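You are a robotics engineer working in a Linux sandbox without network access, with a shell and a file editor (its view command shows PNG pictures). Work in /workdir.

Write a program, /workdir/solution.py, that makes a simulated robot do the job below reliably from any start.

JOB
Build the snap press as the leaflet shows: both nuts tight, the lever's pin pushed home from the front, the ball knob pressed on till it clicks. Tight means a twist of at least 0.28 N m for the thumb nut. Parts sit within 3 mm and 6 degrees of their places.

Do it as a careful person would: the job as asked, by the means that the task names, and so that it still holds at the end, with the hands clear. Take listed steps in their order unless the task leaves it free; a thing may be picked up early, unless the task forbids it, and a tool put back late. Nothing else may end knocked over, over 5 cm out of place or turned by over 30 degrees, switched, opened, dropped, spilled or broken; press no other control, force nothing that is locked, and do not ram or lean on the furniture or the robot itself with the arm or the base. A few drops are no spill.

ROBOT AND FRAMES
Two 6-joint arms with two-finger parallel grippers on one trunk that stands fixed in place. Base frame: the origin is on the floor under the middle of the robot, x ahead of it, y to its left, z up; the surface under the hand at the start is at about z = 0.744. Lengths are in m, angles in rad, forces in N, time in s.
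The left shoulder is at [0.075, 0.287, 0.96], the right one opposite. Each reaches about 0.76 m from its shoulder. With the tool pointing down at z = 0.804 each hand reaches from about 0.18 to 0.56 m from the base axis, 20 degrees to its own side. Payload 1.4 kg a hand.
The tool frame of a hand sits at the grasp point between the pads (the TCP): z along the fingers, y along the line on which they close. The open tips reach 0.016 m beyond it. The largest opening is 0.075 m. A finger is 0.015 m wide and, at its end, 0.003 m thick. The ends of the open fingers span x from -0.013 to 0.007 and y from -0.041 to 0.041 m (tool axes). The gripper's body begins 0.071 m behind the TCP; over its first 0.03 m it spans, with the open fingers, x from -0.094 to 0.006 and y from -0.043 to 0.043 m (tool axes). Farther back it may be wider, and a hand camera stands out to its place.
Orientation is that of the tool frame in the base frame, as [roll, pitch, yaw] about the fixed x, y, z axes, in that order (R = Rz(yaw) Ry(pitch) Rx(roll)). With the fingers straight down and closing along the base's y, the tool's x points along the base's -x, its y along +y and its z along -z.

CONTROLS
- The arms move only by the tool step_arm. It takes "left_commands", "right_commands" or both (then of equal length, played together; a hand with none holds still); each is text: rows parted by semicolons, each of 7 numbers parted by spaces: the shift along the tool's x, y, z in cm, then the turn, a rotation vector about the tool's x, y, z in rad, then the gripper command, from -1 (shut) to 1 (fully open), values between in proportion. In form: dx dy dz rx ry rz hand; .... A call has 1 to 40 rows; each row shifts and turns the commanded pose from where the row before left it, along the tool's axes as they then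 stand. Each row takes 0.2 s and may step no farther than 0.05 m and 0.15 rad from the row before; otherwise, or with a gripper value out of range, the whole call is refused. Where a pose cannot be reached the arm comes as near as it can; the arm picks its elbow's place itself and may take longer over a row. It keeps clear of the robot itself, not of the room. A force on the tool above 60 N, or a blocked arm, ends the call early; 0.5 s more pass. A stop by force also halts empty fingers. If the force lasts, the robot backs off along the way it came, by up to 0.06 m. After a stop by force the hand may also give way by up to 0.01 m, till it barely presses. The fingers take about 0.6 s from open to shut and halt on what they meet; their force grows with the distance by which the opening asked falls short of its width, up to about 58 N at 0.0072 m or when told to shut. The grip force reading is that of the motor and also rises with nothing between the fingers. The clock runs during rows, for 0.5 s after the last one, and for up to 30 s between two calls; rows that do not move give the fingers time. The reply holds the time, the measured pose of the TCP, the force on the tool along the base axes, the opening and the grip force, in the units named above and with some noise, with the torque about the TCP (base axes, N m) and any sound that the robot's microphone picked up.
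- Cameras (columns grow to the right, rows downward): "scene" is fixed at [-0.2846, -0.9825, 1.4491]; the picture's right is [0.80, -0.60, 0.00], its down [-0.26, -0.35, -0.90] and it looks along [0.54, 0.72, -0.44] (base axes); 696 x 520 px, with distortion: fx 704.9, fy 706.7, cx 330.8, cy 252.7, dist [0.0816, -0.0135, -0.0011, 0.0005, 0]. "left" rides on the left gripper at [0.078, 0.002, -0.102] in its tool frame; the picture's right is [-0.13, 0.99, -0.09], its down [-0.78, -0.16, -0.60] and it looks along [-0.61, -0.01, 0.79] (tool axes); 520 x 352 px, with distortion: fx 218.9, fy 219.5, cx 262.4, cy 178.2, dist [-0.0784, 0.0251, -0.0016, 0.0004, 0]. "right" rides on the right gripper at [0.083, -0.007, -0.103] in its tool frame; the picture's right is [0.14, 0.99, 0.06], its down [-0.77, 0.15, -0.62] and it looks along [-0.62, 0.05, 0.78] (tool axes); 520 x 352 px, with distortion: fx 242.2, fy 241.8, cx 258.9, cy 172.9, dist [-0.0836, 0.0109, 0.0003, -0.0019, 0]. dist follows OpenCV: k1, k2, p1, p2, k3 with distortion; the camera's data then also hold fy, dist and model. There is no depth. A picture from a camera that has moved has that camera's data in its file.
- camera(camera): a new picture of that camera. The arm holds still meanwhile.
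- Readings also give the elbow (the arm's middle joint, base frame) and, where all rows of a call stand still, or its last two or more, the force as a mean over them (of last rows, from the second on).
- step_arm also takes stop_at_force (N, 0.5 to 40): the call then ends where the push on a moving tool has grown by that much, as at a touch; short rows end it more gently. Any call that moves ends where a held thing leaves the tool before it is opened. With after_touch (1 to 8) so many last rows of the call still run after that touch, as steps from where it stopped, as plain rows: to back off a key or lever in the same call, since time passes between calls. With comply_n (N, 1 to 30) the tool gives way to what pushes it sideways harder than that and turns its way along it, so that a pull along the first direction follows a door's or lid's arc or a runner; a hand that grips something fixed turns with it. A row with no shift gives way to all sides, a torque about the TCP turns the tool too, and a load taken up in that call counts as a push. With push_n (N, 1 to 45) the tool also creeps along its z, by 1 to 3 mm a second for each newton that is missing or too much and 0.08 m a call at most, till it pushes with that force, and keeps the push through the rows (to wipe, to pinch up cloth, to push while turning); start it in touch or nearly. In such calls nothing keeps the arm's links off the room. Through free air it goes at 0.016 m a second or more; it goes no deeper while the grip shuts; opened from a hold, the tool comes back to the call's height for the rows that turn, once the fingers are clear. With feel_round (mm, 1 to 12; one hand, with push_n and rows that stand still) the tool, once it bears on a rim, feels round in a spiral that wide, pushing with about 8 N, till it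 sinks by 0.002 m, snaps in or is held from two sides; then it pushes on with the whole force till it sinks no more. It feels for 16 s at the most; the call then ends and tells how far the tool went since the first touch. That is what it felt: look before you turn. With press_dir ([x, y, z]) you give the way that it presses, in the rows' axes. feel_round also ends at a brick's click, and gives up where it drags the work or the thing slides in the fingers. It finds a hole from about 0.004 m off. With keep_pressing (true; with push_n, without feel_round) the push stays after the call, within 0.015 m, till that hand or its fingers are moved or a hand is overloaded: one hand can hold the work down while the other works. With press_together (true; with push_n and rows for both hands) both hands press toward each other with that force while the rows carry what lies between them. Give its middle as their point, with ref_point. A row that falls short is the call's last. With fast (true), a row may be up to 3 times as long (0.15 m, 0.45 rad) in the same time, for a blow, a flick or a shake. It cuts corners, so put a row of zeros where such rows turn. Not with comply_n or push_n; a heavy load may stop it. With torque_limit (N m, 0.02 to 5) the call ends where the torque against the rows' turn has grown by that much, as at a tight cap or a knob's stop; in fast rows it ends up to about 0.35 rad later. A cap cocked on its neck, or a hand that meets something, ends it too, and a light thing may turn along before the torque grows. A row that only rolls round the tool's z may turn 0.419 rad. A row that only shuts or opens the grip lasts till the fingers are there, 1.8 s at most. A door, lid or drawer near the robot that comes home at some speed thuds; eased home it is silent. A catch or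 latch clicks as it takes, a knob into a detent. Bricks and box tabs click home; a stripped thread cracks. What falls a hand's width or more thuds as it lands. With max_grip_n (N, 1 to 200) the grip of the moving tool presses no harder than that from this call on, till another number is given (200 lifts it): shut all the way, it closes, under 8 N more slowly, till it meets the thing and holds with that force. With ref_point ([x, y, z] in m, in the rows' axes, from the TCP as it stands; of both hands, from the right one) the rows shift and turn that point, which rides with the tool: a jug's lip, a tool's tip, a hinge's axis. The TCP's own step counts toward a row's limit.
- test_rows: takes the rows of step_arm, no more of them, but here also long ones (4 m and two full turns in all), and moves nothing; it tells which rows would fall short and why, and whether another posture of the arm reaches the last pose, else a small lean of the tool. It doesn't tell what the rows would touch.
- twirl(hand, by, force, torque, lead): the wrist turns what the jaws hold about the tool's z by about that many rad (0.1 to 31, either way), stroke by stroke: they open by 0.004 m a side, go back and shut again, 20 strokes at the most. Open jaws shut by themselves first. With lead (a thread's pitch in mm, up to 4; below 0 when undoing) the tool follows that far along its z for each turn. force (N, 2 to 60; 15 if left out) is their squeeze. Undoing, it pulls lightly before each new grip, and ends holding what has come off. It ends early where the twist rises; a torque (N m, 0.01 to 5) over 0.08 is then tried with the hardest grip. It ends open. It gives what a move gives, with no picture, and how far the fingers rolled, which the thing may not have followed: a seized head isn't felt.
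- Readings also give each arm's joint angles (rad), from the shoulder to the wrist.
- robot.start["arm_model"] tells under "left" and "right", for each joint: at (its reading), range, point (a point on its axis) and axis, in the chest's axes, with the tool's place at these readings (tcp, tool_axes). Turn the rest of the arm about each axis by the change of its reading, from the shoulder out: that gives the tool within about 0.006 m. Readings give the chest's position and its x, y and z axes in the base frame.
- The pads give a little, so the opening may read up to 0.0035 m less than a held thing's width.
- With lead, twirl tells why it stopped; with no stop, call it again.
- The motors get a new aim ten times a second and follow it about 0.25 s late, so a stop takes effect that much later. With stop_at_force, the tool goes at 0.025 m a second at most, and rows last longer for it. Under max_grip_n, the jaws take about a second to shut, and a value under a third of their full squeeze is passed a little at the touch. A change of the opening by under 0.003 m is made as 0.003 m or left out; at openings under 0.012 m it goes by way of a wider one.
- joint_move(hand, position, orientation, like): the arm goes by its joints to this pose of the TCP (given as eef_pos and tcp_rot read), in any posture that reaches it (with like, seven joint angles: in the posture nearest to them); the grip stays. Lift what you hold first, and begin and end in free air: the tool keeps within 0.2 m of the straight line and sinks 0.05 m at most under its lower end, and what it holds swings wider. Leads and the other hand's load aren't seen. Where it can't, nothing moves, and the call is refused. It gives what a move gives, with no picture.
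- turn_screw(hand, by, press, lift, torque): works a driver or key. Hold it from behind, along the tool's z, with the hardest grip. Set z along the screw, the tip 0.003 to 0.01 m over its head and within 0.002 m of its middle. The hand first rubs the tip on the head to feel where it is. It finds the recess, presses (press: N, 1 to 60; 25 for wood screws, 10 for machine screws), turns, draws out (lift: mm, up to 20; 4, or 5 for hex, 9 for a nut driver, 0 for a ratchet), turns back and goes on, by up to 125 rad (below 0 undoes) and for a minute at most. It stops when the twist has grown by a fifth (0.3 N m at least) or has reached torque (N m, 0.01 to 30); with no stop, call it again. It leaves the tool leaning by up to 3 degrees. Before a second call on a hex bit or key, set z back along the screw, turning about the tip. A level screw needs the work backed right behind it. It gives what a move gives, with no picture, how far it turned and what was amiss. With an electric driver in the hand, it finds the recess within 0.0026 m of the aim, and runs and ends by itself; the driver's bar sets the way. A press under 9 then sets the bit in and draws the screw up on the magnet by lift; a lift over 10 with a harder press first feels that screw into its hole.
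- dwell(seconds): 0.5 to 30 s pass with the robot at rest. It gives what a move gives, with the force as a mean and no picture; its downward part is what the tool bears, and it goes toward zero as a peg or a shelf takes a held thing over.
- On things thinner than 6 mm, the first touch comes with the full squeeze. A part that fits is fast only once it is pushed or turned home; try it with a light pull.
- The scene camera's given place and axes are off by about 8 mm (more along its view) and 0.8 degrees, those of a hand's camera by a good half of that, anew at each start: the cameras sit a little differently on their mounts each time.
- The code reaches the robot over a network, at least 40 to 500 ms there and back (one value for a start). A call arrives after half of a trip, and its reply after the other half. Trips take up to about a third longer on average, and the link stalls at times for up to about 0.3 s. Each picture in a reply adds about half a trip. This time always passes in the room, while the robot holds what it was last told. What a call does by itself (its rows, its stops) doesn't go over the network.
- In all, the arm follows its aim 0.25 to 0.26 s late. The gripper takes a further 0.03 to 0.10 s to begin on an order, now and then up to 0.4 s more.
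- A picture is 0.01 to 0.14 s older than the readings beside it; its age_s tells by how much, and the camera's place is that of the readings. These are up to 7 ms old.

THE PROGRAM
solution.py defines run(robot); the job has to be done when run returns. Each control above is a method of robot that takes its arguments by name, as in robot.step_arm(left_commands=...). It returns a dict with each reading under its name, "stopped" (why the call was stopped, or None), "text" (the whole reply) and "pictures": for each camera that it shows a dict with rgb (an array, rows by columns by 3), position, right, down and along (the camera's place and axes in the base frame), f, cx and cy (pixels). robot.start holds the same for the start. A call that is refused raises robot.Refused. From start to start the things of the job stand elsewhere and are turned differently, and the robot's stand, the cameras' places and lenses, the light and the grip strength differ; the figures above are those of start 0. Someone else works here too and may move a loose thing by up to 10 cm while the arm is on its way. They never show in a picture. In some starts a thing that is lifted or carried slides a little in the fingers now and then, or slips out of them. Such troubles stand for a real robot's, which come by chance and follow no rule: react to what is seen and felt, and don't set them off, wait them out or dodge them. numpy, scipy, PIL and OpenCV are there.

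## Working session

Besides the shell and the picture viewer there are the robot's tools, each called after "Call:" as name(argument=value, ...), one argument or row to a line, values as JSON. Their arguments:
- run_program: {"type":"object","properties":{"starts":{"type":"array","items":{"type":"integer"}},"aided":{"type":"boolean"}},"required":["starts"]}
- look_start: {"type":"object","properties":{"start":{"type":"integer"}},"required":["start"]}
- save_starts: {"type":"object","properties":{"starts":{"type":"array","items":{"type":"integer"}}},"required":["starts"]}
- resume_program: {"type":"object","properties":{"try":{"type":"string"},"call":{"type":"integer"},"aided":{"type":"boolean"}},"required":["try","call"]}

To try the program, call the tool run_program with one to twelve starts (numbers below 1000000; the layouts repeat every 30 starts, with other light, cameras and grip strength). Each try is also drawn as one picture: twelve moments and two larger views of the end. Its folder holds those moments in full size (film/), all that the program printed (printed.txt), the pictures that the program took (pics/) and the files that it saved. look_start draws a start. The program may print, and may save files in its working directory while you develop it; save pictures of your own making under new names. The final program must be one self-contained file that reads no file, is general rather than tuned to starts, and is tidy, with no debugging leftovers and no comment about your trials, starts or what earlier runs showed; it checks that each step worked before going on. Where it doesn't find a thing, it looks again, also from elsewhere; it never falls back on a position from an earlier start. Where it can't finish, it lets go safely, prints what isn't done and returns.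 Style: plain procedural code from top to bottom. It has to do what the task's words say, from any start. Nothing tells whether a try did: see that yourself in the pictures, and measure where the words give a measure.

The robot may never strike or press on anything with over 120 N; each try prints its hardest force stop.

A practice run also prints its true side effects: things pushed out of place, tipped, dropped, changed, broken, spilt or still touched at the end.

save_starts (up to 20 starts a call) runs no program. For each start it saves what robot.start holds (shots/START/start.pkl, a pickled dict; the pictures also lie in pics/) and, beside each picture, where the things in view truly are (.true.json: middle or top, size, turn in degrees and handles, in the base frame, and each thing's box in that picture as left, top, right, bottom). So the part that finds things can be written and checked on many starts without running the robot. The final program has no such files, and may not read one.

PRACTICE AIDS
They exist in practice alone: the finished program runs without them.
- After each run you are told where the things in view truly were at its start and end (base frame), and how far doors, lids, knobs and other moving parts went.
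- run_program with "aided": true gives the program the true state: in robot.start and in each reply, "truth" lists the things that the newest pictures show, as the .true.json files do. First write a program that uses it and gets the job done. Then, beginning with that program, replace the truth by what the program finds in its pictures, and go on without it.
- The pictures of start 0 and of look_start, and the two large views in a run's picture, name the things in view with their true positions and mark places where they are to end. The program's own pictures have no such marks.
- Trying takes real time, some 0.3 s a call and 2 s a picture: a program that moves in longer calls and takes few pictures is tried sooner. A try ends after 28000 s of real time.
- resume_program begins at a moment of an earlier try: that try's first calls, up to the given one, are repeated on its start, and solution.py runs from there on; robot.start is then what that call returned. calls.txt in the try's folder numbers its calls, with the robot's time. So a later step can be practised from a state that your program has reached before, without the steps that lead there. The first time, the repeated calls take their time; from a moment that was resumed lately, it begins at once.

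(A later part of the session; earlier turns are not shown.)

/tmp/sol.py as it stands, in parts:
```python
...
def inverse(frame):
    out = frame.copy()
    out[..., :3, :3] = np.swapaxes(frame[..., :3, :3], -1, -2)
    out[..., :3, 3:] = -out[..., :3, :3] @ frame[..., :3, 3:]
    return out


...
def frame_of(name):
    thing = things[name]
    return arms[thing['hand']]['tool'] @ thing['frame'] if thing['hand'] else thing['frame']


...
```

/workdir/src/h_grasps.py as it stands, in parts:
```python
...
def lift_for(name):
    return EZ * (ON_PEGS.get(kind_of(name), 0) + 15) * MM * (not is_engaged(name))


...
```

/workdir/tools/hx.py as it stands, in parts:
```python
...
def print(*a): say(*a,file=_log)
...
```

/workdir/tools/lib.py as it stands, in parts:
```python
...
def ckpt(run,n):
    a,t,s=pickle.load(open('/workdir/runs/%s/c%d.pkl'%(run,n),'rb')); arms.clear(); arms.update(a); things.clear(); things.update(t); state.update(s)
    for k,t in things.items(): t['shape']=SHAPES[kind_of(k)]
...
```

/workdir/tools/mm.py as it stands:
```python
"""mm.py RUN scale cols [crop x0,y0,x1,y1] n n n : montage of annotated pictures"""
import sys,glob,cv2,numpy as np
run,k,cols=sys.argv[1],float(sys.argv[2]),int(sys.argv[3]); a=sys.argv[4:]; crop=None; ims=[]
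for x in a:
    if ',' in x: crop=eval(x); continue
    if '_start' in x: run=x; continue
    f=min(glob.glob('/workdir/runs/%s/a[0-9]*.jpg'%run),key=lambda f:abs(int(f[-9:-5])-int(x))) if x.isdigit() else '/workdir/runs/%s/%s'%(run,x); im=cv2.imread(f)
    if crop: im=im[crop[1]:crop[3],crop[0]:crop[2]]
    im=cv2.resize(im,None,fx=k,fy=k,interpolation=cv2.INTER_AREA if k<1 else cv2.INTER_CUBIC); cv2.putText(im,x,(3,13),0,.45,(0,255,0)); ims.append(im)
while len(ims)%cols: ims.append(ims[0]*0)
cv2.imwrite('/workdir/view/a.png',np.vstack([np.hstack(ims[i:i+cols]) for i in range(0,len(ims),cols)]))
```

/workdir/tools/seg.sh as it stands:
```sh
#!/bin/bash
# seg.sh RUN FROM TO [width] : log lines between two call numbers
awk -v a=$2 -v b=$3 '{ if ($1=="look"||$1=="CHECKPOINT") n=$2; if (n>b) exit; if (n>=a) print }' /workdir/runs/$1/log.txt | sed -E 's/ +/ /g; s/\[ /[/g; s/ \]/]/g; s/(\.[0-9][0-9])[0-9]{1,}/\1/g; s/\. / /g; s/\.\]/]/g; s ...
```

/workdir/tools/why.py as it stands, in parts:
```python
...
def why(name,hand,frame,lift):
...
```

View /workdir/view/a.png

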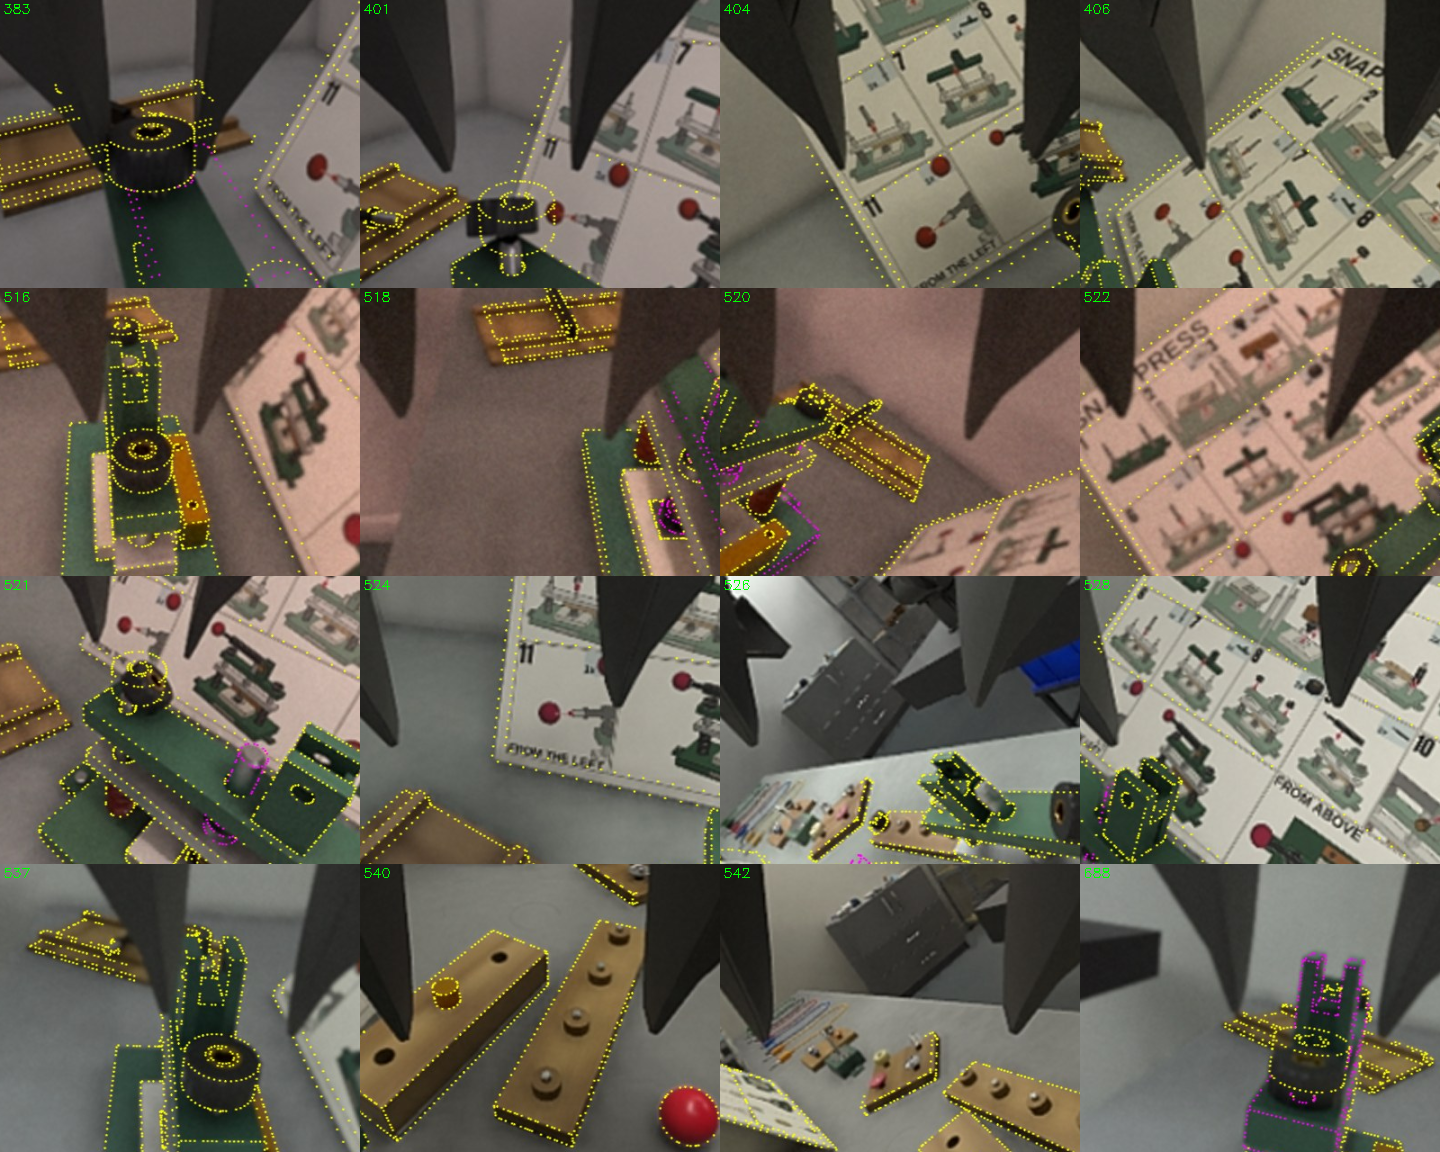

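```bash
cd /workdir/tools; python - <<'E'
import glob,re,collections
import numpy as np
C=collections.defaultdict(list); P=[]
def vec(s): return [np.array(x.split(),float) for x in re.findall(r'\[(.*?)\]',s)]
for d in sorted(glob.glob('/workdir/runs/03[78]*')):
    L=open(d+'/log.txt').read().split('\n'); ent=None
    for k,l in enumerate(L):
        if l.startswith('entered'):
            ent=l[8:-2]
            if 'nut' in l:
                lo,hi=vec(L[k-2]),vec(L[k-1]); nxt=[x for x in L[k:] if x.startswith('confirm')][0]
                P.append('%s n%s lo%s up%.1f F%.1f c%s z%.1f'%(d[-2:],l[12],lo[2],hi[2][2]-lo[2][2],hi[4][2],vec(nxt)[0],vec(nxt)[1][2]))
        if ent and l.startswith('confirm '+ent): C[ent].append(int(100*max(vec(l)[0],default=0))); ent=None
for k,v in C.items(): print(k,sorted(v))
print('\n'.join(re.sub(' +',' ',' | '.join(P[i:i+2])) for i in range(0,len(P),2)))
E
```

```text
die table [57, 63, 68, 68, 69, 70, 71, 72, 73, 74, 74, 74, 74, 75, 76, 77, 80, 83, 84]
lower die [67, 67, 67, 69, 70, 71, 72, 73, 73, 73, 74, 74, 75, 76, 76, 78, 78, 83]
fence [30, 59, 63, 65, 66, 68, 68, 69, 69, 69, 70, 70, 70, 76, 77, 81, 81]
spring 1 [32, 39, 44, 45, 52, 54, 54, 55, 57, 57, 63, 65, 65, 68, 68, 69, 70]
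spring 2 [32, 32, 32, 33, 35, 36, 37, 38, 39, 40, 41, 44, 51, 53, 54, 56]
guide bar [52, 56, 64, 65, 68, 71, 72, 72, 75, 75, 76, 77, 81, 81, 83, 86]
ram [45, 48, 49, 50, 52, 53, 54, 54, 55, 56, 57, 57, 57, 59, 64, 65]
head [50, 54, 54, 55, 56, 56, 56, 56, 56, 59, 60, 60, 61, 61, 65, 68, 69]
nut 1 [18, 25, 47, 49, 52, 55, 57, 57, 59, 61, 62, 63, 64, 64, 67, 67]
nut 2 [33, 35, 36, 36, 42, 46, 48, 53, 53, 54, 56, 57, 59, 69]
pin [56, 57, 60, 62, 64, 66, 67, 67, 70, 71, 71, 72]
knob [23, 32, 56, 56, 57, 59, 60, 61, 61, 63, 64, 67, 67, 68, 68, 69, 69, 73, 75, 75, 75, 78, 80, 80, 82]
31 n1 lo[1.1 0.1 9.4] up0.7 F-6.7 c[0.61] z9.4 | 31 n2 lo[-1.2 0.5 11.6] up0.4 F-8.5 c[0.42] z10.1
33 n1 lo[-0.8 0.8 7.4] up0.4 F-4.4 c[0.67] z6.5 | 33 n2 lo[0.5 1. 7.6] up0.3 F-6.2 c[0.58] z6.7
34 n1 lo[-0.3 1.5 8.5] up-0.1 F-7.1 c[0.49] z7.5 | 34 n2 lo[0.3 1.1 8.5] up-0.2 F-5.8 c[0.33] z9.0
38 n1 lo[0.1 1.1 8.7] up0.2 F-5.4 c[0.59] z9.5 | 38 n2 lo[0.5 0.2 8.3] up0.1 F-5.7 c[0.48] z7.5
41 n1 lo[-0.1 1. 10. ] up0.4 F-2.7 c[0.52] z10.0 | 41 n2 lo[ 0.2 1.6 10.1] up0.5 F-6.5 c[0.35] z10.2
30 n1 lo[-1.8 -0.9 11.8] up4.7 F-2.0 c[0.64] z9.6 | 30 n2 lo[ 0.9 2.1 10.5] up-0.3 F-4.4 c[0.59] z9.7
32 n1 lo[ 0. -0. 8.6] up-0.5 F-6.8 c[0.47] z7.8 | 32 n2 lo[0. 0.4 8.5] up0.2 F-7.1 c[0.53] z7.8
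35 n1 lo[-0.5 0.6 8.7] up-0.8 F-4.4 c[0.67] z7.1 | 35 n2 lo[ 0.4 -0.2 7.9] up0.1 F0.7 c[0.57] z7.4
36 n1 lo[-0.7 -2.4 11.6] up3.3 F-0.8 c[0.25] z9.9 | 40 n1 lo[-0.4 0.4 10.3] up0.0 F-2.1 c[0.63] z10.0
40 n2 lo[0.2 2. 9.9] up0.5 F-5.4 c[0.54] z10.0 | 42 n1 lo[ 0.2 -0. 9.5] up0.7 F-7.3 c[0.64] z8.7
42 n2 lo[ 0.3 1.1 10.3] up-0.2 F-3.8 c[0.36] z9.4 | 47 n1 lo[-0.3 0.6 9.7] up1.4 F-4.9 c[0.58] z9.6
47 n2 lo[0.7 0.9 8.4] up0.4 F-1.4 c[0.36] z9.2 | 51 n1 lo[0.5 1.4 9.8] up-0.1 F-0.1 c[0.62] z8.7
51 n2 lo[0.3 0.2 9.8] up-0.1 F-3.2 c[0.53] z9.4 | 55 n1 lo[ 1.4 -2.9 12.5] up3.1 F-1.3 c[0.18] z10.0
55 n1 lo[-0.3 0.5 9. ] up0.3 F-4.8 c[0.58] z9.0 | 55 n2 lo[0.1 0.3 8.5] up0.4 F-4.4 c[0.46] z8.9
59 n1 lo[ 2. -0.3 7.5] up0.5 F-7.1 c[0.55] z7.9 | 59 n2 lo[-0.2 -0.8 5.9] up0.5 F-5.4 c[0.69] z6.0
```

```bash
cd /workdir; tools/seg.sh 038_start37 340 402 90 | tail -52; python tools/mm.py 038_start37 0.45 3 358 362 402 600 636 038_start32 334
```

```text
 [-3.3 2.4 45.5] [0 0 0] [-3 0.9 46.5] [-0.6 -4.7 -0.2] [1.1 -1.1 -0.8]
 [-3 0 43.5] None [-3 -0.3 43.7] [-0.2 -5.2 -0.2] [-1.7 1.2 -1.2]
 look 357 l he50
 [-3 0 41.5] None [-0.7 -2.1 44.8] [-0.5 -5.4 -0] [-1.6 -0.2 -1.2]
 [-3 0 41.5] None [-0.7 -2.1 44.7] [-0.6 -5.5 -0] [0.9 0.2 -1]
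 [-3 0 41.5] None [-4.1 0.8 39.3] [0.1 -4.7 0] [0.1 -0.2 -0.1]
 [-3 0 41.5] None [-2.5 -0.2 42.3] [-0.2 -5.2 0] [-1 0.5 -1.7]
 [-3 0 36.5] [0 0 -2.5] [-1 -0.1 37.8] [0 -5.5 0.1] [0.7 0.3 3.9]
 [-2 0 36.5] [0.45 0 -2.5] [-1.9 1.1 30] [0.5 -4.8 -0.2] [-1.5 0.3 -1.1]
entered head 1
 [-1.9 1.1 32] [0 0 0] [-1.2 1.1 28.8] [0.3 -5.1 -0.1] [1.7 -0.5 -1.3]
 [-3 0 30] None [-1.3 0.3 29.6] [0.1 -5.1 0.2] [3.1 -1.2 -0.6]
 look 366 l he50
 [-3 0 28] None [-1.3 0.2 29.2] [0 -5.2 -0] [1.7 -1.6 0.3]
 [-3 0 28] None [-2.2 0.4 28.1] [0 -5.3 -0.1] [2 -0.3 -0.7]
 [-3 0 23] [0 0 -2.5] [-1.5 -0.4 25.2] [-0.2 -5.4 0.3] [-1 -0.5 1.9]
 [-2 0.2 23] [0.45 0 -2.5] [-0.8 -0.5 21.5] [0.2 -5.1 -0.2] [-1 0.9 -0.7]
 [-1 0.5 23] [0.9 0 -2.5] [-0.5 0 20.8] [0.2 -5.1 -0.2] [0.7 -0.2 -1.1]
 [0 0.5 23] [1.35 0 -2.5] [0.5 0.3 22.1] [0.1 -5.2 -0.1] [-2.8 0.5 -0.7]
 [1 0.3 23] [1.8 0 -2.5] [0.9 0.6 22.3] [0.1 -5.2 0] [-2.5 1 0.2]
 [2 0 23] [2.25 0 -2.5] [0.4 0.1 18.6] [0.1 -4.5 0.1] [-2.5 0.5 -1.6]
 [0.4 0.1 15] [0 0 0] [0.1 -0.1 17.9] [-0.1 -0.3 0] [-2 0.5 -1.8]
 [0.4 0.1 15] [-0.29 0.27 -1.5] [-0.6 0.9 12.9] [-0.4 0.9 -0.5] [-0.8 0.8 -1.5]
entered head 1
 [-0.6 0.9 0] [0 0 0] [-1.2 -0.3 2.1] [-0.4 -0.2 -0.2] [-0.8 0.7 -0.9]
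 [-0.6 0.9 0] [0 0 0] [-0.6 -0.6 3.3] [-0.4 -0.1 -0.1] [-1 0.3 -0.4]
 [-0.6 0.9 0] [-0.29 0.27 -1.5] [-0.7 1.2 2.1] [-0.5 0.2 -0.5] [-0.3 0.4 1]
 [-0.6 0.9 0] [0.07 -0.79 -3] [-0.3 0 2.1] [-0.5 -2.3 0.3] [0.8 3.1 3.4]
 [-0.6 0.9 0] [0.73 0.95 -4.5] [0 -0.9 4] [0.8 2.9 -0.3] [-1.6 0.6 2.8]
 [-0.6 0.9 0] [-1.18 -0.20 -6] [-0.7 0.3 1.9] [-2.4 -1.5 0.7] [2.8 -1.2 5]
 [-0.7 0.3 -0.1] [0 0 -2] [0 -1.1 3.3] [-1 0.2 0.4] [-0.6 -0.1 1.2]
 look 387 l pe68 nu47 ra70 fe71
confirm head [0.56] [0.1 -0.1 3.4 1.8 0.1 0.2]
pick head right 0.4 skew 0
 look 390 r ba60 he47 gu80 le55 di76 fe71
 look 392 r ba58 he47 gu74 di74 fe70
 look 395 r he52 gu76 di77 fe72
grip head right w 28.8 28.4 s 0.96 [0.5 1.3 -0]
 look 399 r gu77 he52
entered head 1
entered head 1
 [0.1 0.4 0] [0 0 0] [0.2 1.2 3.4] [0.5 -0.1 0] [-0.6 -0.7 -0.3]
 [0.1 0.4 0] [-0.29 0.27 -1.5] [-0.1 0.9 3.7] [-0.3 0.8 -0.6] [-2 -2.4 -0.1]
 [0.1 0.4 0] [0.07 -0.79 -3] [0.2 0.6 3.3] [0.8 -1.3 0.4] [1.4 2 3.3]
 [0.1 0.4 0] [0.73 0.95 -4.5] [-0.1 1.2 4.6] [1.1 0.4 -0.5] [-2.6 -1.7 2.2]
 [0.1 0.4 0] [-1.18 -0.20 -6] [1.2 1.3 5.6] [-1.3 1 0.6] [-1.5 -1.1 3.3]
 [0.1 0.4 0] [1.01 -0.64 -7.5] [0.8 2.7 5.2] [2.2 -2.8 -0.4] [-0.5 0.5 8.6]
 [0.1 0.4 0] [-0.31 1.15 -9] [1.1 1.4 5.3] [0.3 4 0.2] [-2.1 -1.5 8]
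 [0.1 0.4 0] [-0.55 -1.06 -10.5] [1.4 1.3 5.6] [-0.5 -3.4 -0.6] [0.3 -1.3 11.6]
 [0 0 59] [0 0 1] [2.1 2.6 54.3] [-0.1 0 -0] [1.3 1 -1.1]
Trying again: the head sticks
carry head 0.1
```

View /workdir/view/a.png

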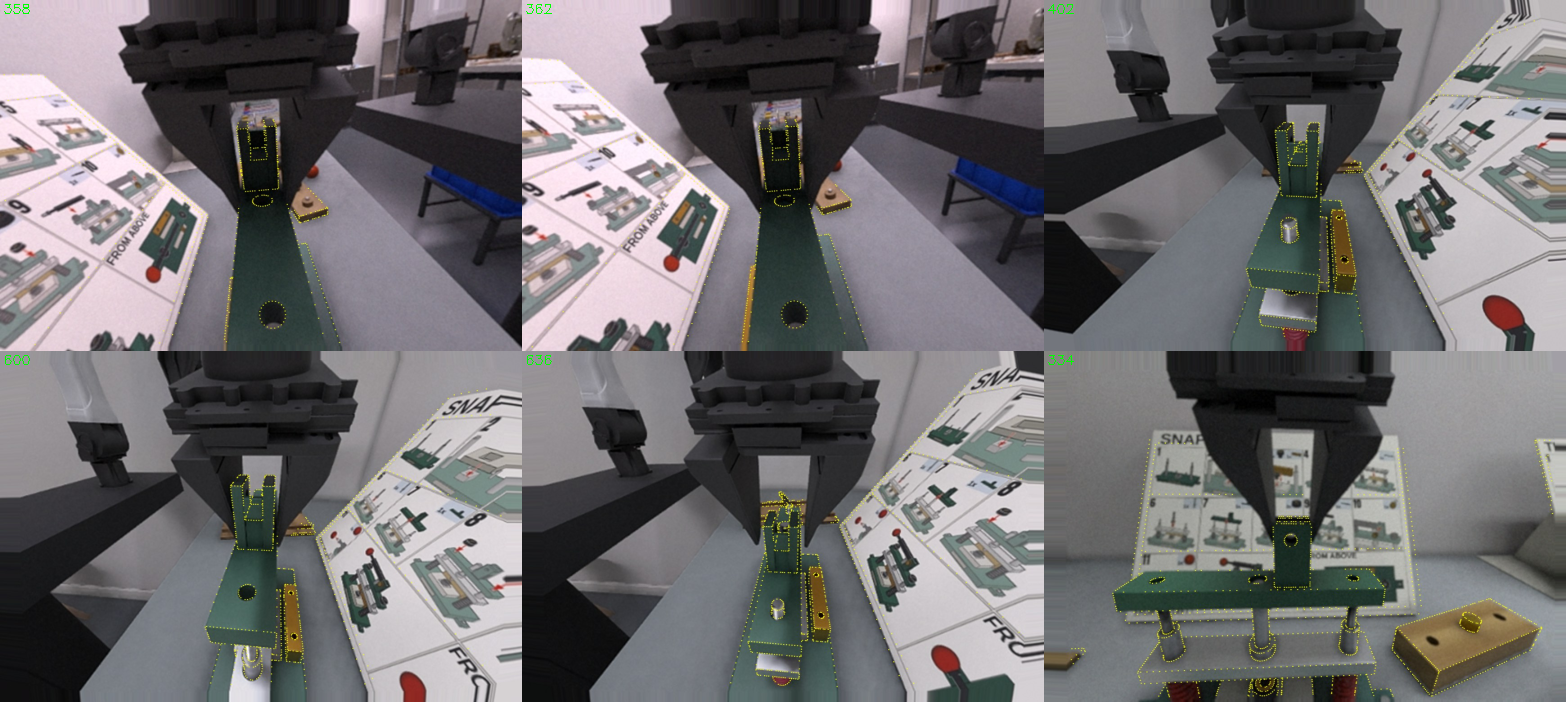

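```bash
cd /workdir; tools/seg.sh 038_start40 1393 1462 80 | awk 'NR<32 || NR%3==0 || /look|slid|enter/' | tail -62; python tools/mm.py 038_start40 0.6 4 280,250,880,780 1403 1404 1449 1450 1462 1528 1529 1566
```

```text
 look 1395 l kn65
carry knob 0.3
 look 1397 l ba60 nu39 le39 kn68
 [0 0 26.5] None [-2.2 4.7 29.2] [0.1 0.1 0.5] [2.6 -0.2 -1.3]
 [-1 1 26.5] [0 0 0] [-3.9 6.5 29] [0.1 0 0.7] [1.3 1 -0.3]
 [-1 1 26.5] [-0.29 0.27 -1.5] [-4.9 2.9 24.3] [-0.9 1.1 -0.4] [-0.1 -0.2 -0.6]
 [0 0 26.5] [0 0 0] [-1.5 0 25.5] [-0.4 0.4 0.3] [1.4 0.6 -0.9]
 [-1.4 0.1 26.5] [0 0 0] [-4.4 4.1 27.7] [4.3 -1.3 0.7] [0.9 0 0]
 [-0.8 -2.9 24.5] None [-2.3 -0.1 26.2] [4.3 -1.3 0.5] [0 0.2 -0.4]
 look 1405 l ba61 nu50 le45 kn70
 look 1406 r nu57 le66 kn63
 [-0.8 -2.9 22.5] None [-2.1 0.6 24.9] [4.8 -1.3 0.4] [1.4 0.1 -0.6]
 [-0.8 -2.9 22.5] None [0.3 -1.1 24.7] [4.9 -1.4 -0.2] [0.6 -0.2 0.7]
 [-0.8 -2.9 22.5] None [-0.3 -1.9 24.4] [4.8 -1.4 -0.1] [0.9 0.5 -0.8]
 [-0.8 -2.9 22.5] None [0.1 -2.8 24.4] [4.8 -1.5 -0.1] [1 0.7 -1]
 [-0.8 -2.9 17.5] [0 0 -2.5] [-3.6 -1.9 17.8] [4.5 -1.4 0.2] [1.4 2.8 -0.2]
 [0.9 -2.3 17.5] [0.11 0.43 -2.5] [-1 -1.4 18] [4.9 -1.5 0.2] [-1 2.4 -0.5]
 [1.5 -1.4 17.5] [0.23 0.86 -2.5] [-0.9 0.3 18] [4.8 -1.5 0.6] [-1.6 2.8 0.4]
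 [2.2 -0.6 17.5] [0.34 1.30 -2.5] [0.1 1.2 17.8] [4.8 -1.4 0.8] [-1.7 1.7 0.1]
 [2.6 0.3 17.5] [0.46 1.73 -2.5] [1.6 2.3 18.2] [5.1 -1.4 0.3] [0.2 1 0.4]
 [2.4 1.4 17.5] [0.58 2.17 -2.5] [1.9 3.1 18.3] [5.1 -1.5 0.1] [-0.4 1 1]
 [0 0 16.3] [-0.07 -0.12 -4] [0.2 1.8 17.6] [1.7 -0.4 1.6] [-1.3 3.3 -0.1]
 [0 0 15.6] [-0.01 -0.12 -7] [-0.2 2.2 17] [-0.8 0.5 -1.1] [2.3 7.4 -0.5]
 [0 0 15] [0.01 -0.21 -10] [1.1 0.6 15.7] [-0.8 -1.7 1.6] [1.1 10.5 -1.5]
 [0 0 13.7] [-0.10 -0.06 -10] [0.7 0.6 15.9] [0.4 0.1 -0.5] [1.3 9.2 -0.5]
 [0 0 13.9] [-0.08 -0.07 -13] [2.8 -0.6 15.2] [-0.3 -0.6 1] [0 13.2 0.5]
 [0 0 13.2] [-0.45 0.09 -16] [-0.1 -1.8 13.6] [-0.4 -1.2 -0.5] [3.9 16.5 -0.3]
 [0 0 11.6] [0.01 0.28 -16] [3.6 -0.3 14.2] [-0.1 0.2 0.7] [-0.7 15.8 0.3]
 [0 0 12.2] [-0.68 0.06 -19] [0.9 -0.7 13.1] [-0.9 -2.1 -0.8] [2.8 20.8 -0.1]
entered knob 1
 [0 0 11.1] [-0.03 0.02 -4] [1.8 0.2 16.9] [1.4 -0.6 1.3] [-1.4 3.9 -1]
 [0 0 14.8] [-0.11 -0.16 -10] [-0.8 1.1 15.5] [-0.8 -1.7 1.9] [1.8 10.8 -0.9]
 [0 0 13.3] [-0.22 -0.08 -16] [-0.2 -1.1 14] [-0.1 -1 -0.9] [2.4 16.1 0.1]
 [0 0 11.3] [-0.48 0.17 -22] [1.6 -3.2 12.6] [0.3 -0.2 0.9] [-0.9 21 -0.4]
 [0 0 8.5] [-0.98 0.90 -28] [2.9 -1.2 10.9] [0 0.1 -1] [1.1 29.2 0.2]
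 [0 0 7.1] [-0.62 1.15 -34] [6.5 -2.3 9.1] [-0.2 -0.6 0.5] [1 32.7 0.6]
 [0 0 -3.2] [-1.53 2.02 -40] [-6.4 1.7 -15.4] [-0.8 0.6 1.3] [3.4 34.1 -1]
 look 1444 l nu33 le45 kn12
slid? knob 0.24
slid? knob 0.66
 look 1445 r nu63 le56
 look 1447 l ba59 nu52 le46 kn69
 look 1448 r nu55 le56 kn52
 look 1450 l ba61 nu51 le55 kn46
 look 1451 r nu57 le60 kn46
 look 1453 l ba62 nu58 le54 kn49
 look 1454 r nu60 le60 kn48
 look 1456 l ba59 nu56 le56 kn49
 look 1457 r nu60 le61 kn60
 look 1462 l ba68 nu59 he55 gu44 le50 di45 fe76
```

View /workdir/view/a.png

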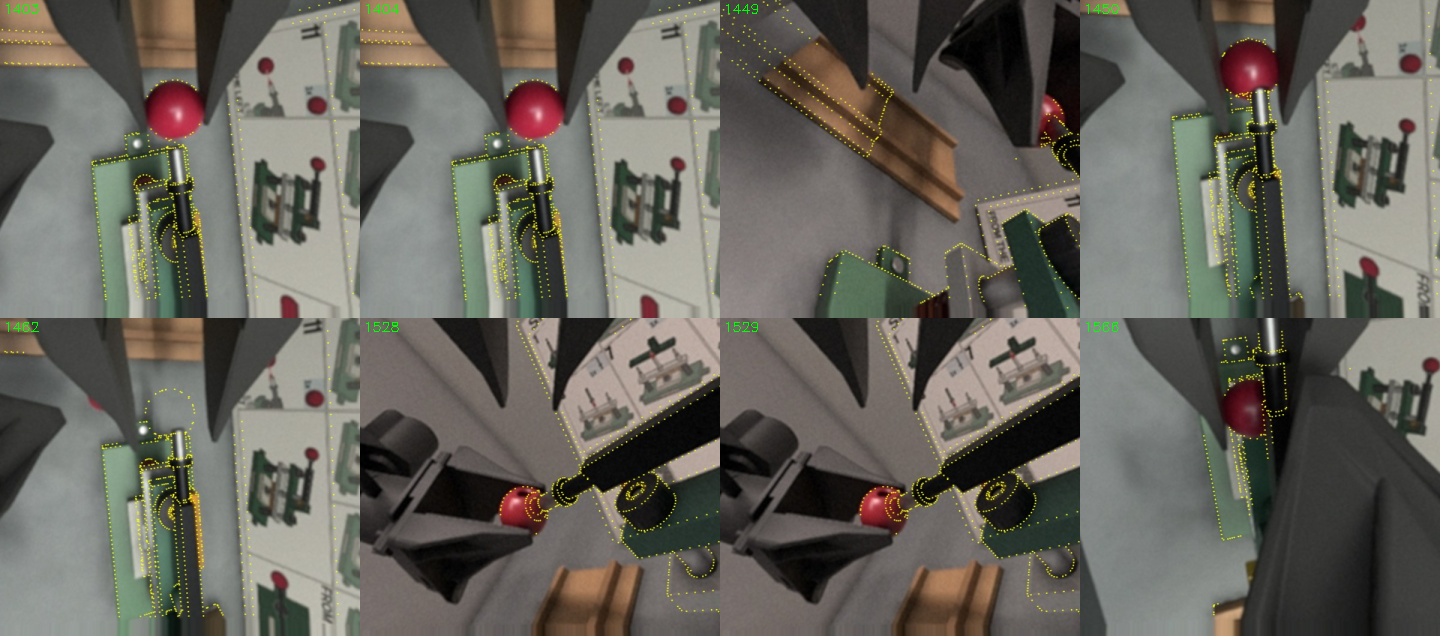

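```bash
cd /workdir/tools; python - <<'E'
from why import *
for run,c,n in (('038_start35',699,'lever'),('038_start36',504,'nut 1'),('038_start53',238,'fence')):
    ckpt(run,c); print(run,n,(inverse(frame_of('base'))@frame_of(n))[:3,3],frame_of(n)[2,:3], (inverse(frame_of('parts board'))@frame_of(n))[:3,[1,3]].T)
    for h in HANDS: print('  ',h,why(n,h,frame_of(n),lift_for(n)))
E
cd ..; tools/seg.sh 038_start30 840 852 330 | grep -v '^ \[-\?[0-9.]* ' | head -8;  python tools/mm.py 038_start35 0.45 3 697 699 038_start36 504 038_start51 650 038_start55 95 038_start59 190
```

```text
038_start35 lever [-0.058  0.388  0.021] [-1.     0.004 -0.012] [[-0.103  0.995  0.004]
 [ 0.018 -0.088  0.021]]
   left 216 reach 124 free(grasps [241, 242, 243, 244, 245, 246, 247, 248, 249, 250, 269, 270]) {'parts board/finger': 8.5}
   right no reach -0.15 [ 1.2  1.9 -1.3 -0.5 -1.2  1.6]
038_start36 nut 1 [0.083 0.042 0.   ] [-0.002  0.048  0.999] [[-0.037 -0.998  0.048]
 [-0.042  0.281  0.   ]]
   left 176 reach 0 free(grasps []) {'leaflet 1/finger': -4.0, 'head/palm': -6.2, 'leaflet 1/cam': -6.7}
   right 90 reach 0 free(grasps []) {'leaflet 1/finger': -4.3, 'head/palm': -5.1, 'fence/finger': -7.2, 'head/cam': -11.6, 'room/cam': -13.4, 'leaflet 1/cam': -14.7, 'guide bar/cam': -16.5, 'ram/cam': -17.0, 'base/cam': -20.1, 'spring 2/cam': -21.6}
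038_start53 fence [-0.138  0.087  0.008] [-1.    -0.003 -0.02 ] [[-0.945 -0.328 -0.003]
 [ 0.069  0.152  0.008]]
   left 67 reach 15 free(grasps [516, 517, 518, 519, 540, 541, 542, 543, 612, 613, 614, 615]) {'room/finger': 1.2, 'base/palm': 0.5}
   right 69 reach 14 free(grasps [516, 517, 518, 519, 540, 541, 542, 543, 612, 613, 614, 615]) {'room/finger': 1.0, 'base/palm': 0.5}
 look 844 l le58
carry lever 1.0
 look 846 l he61 nu72 le64
 look 850 l he62 nu66 le66
entered lever 1
 [857] right hand out of reach, approached as far as the arm can: row 28 (row 28: the arm would meet the robot's body; short by 0.02 m and 0.01 rad)
Trying again: the right arm was stopped
carry pin 0.6
```

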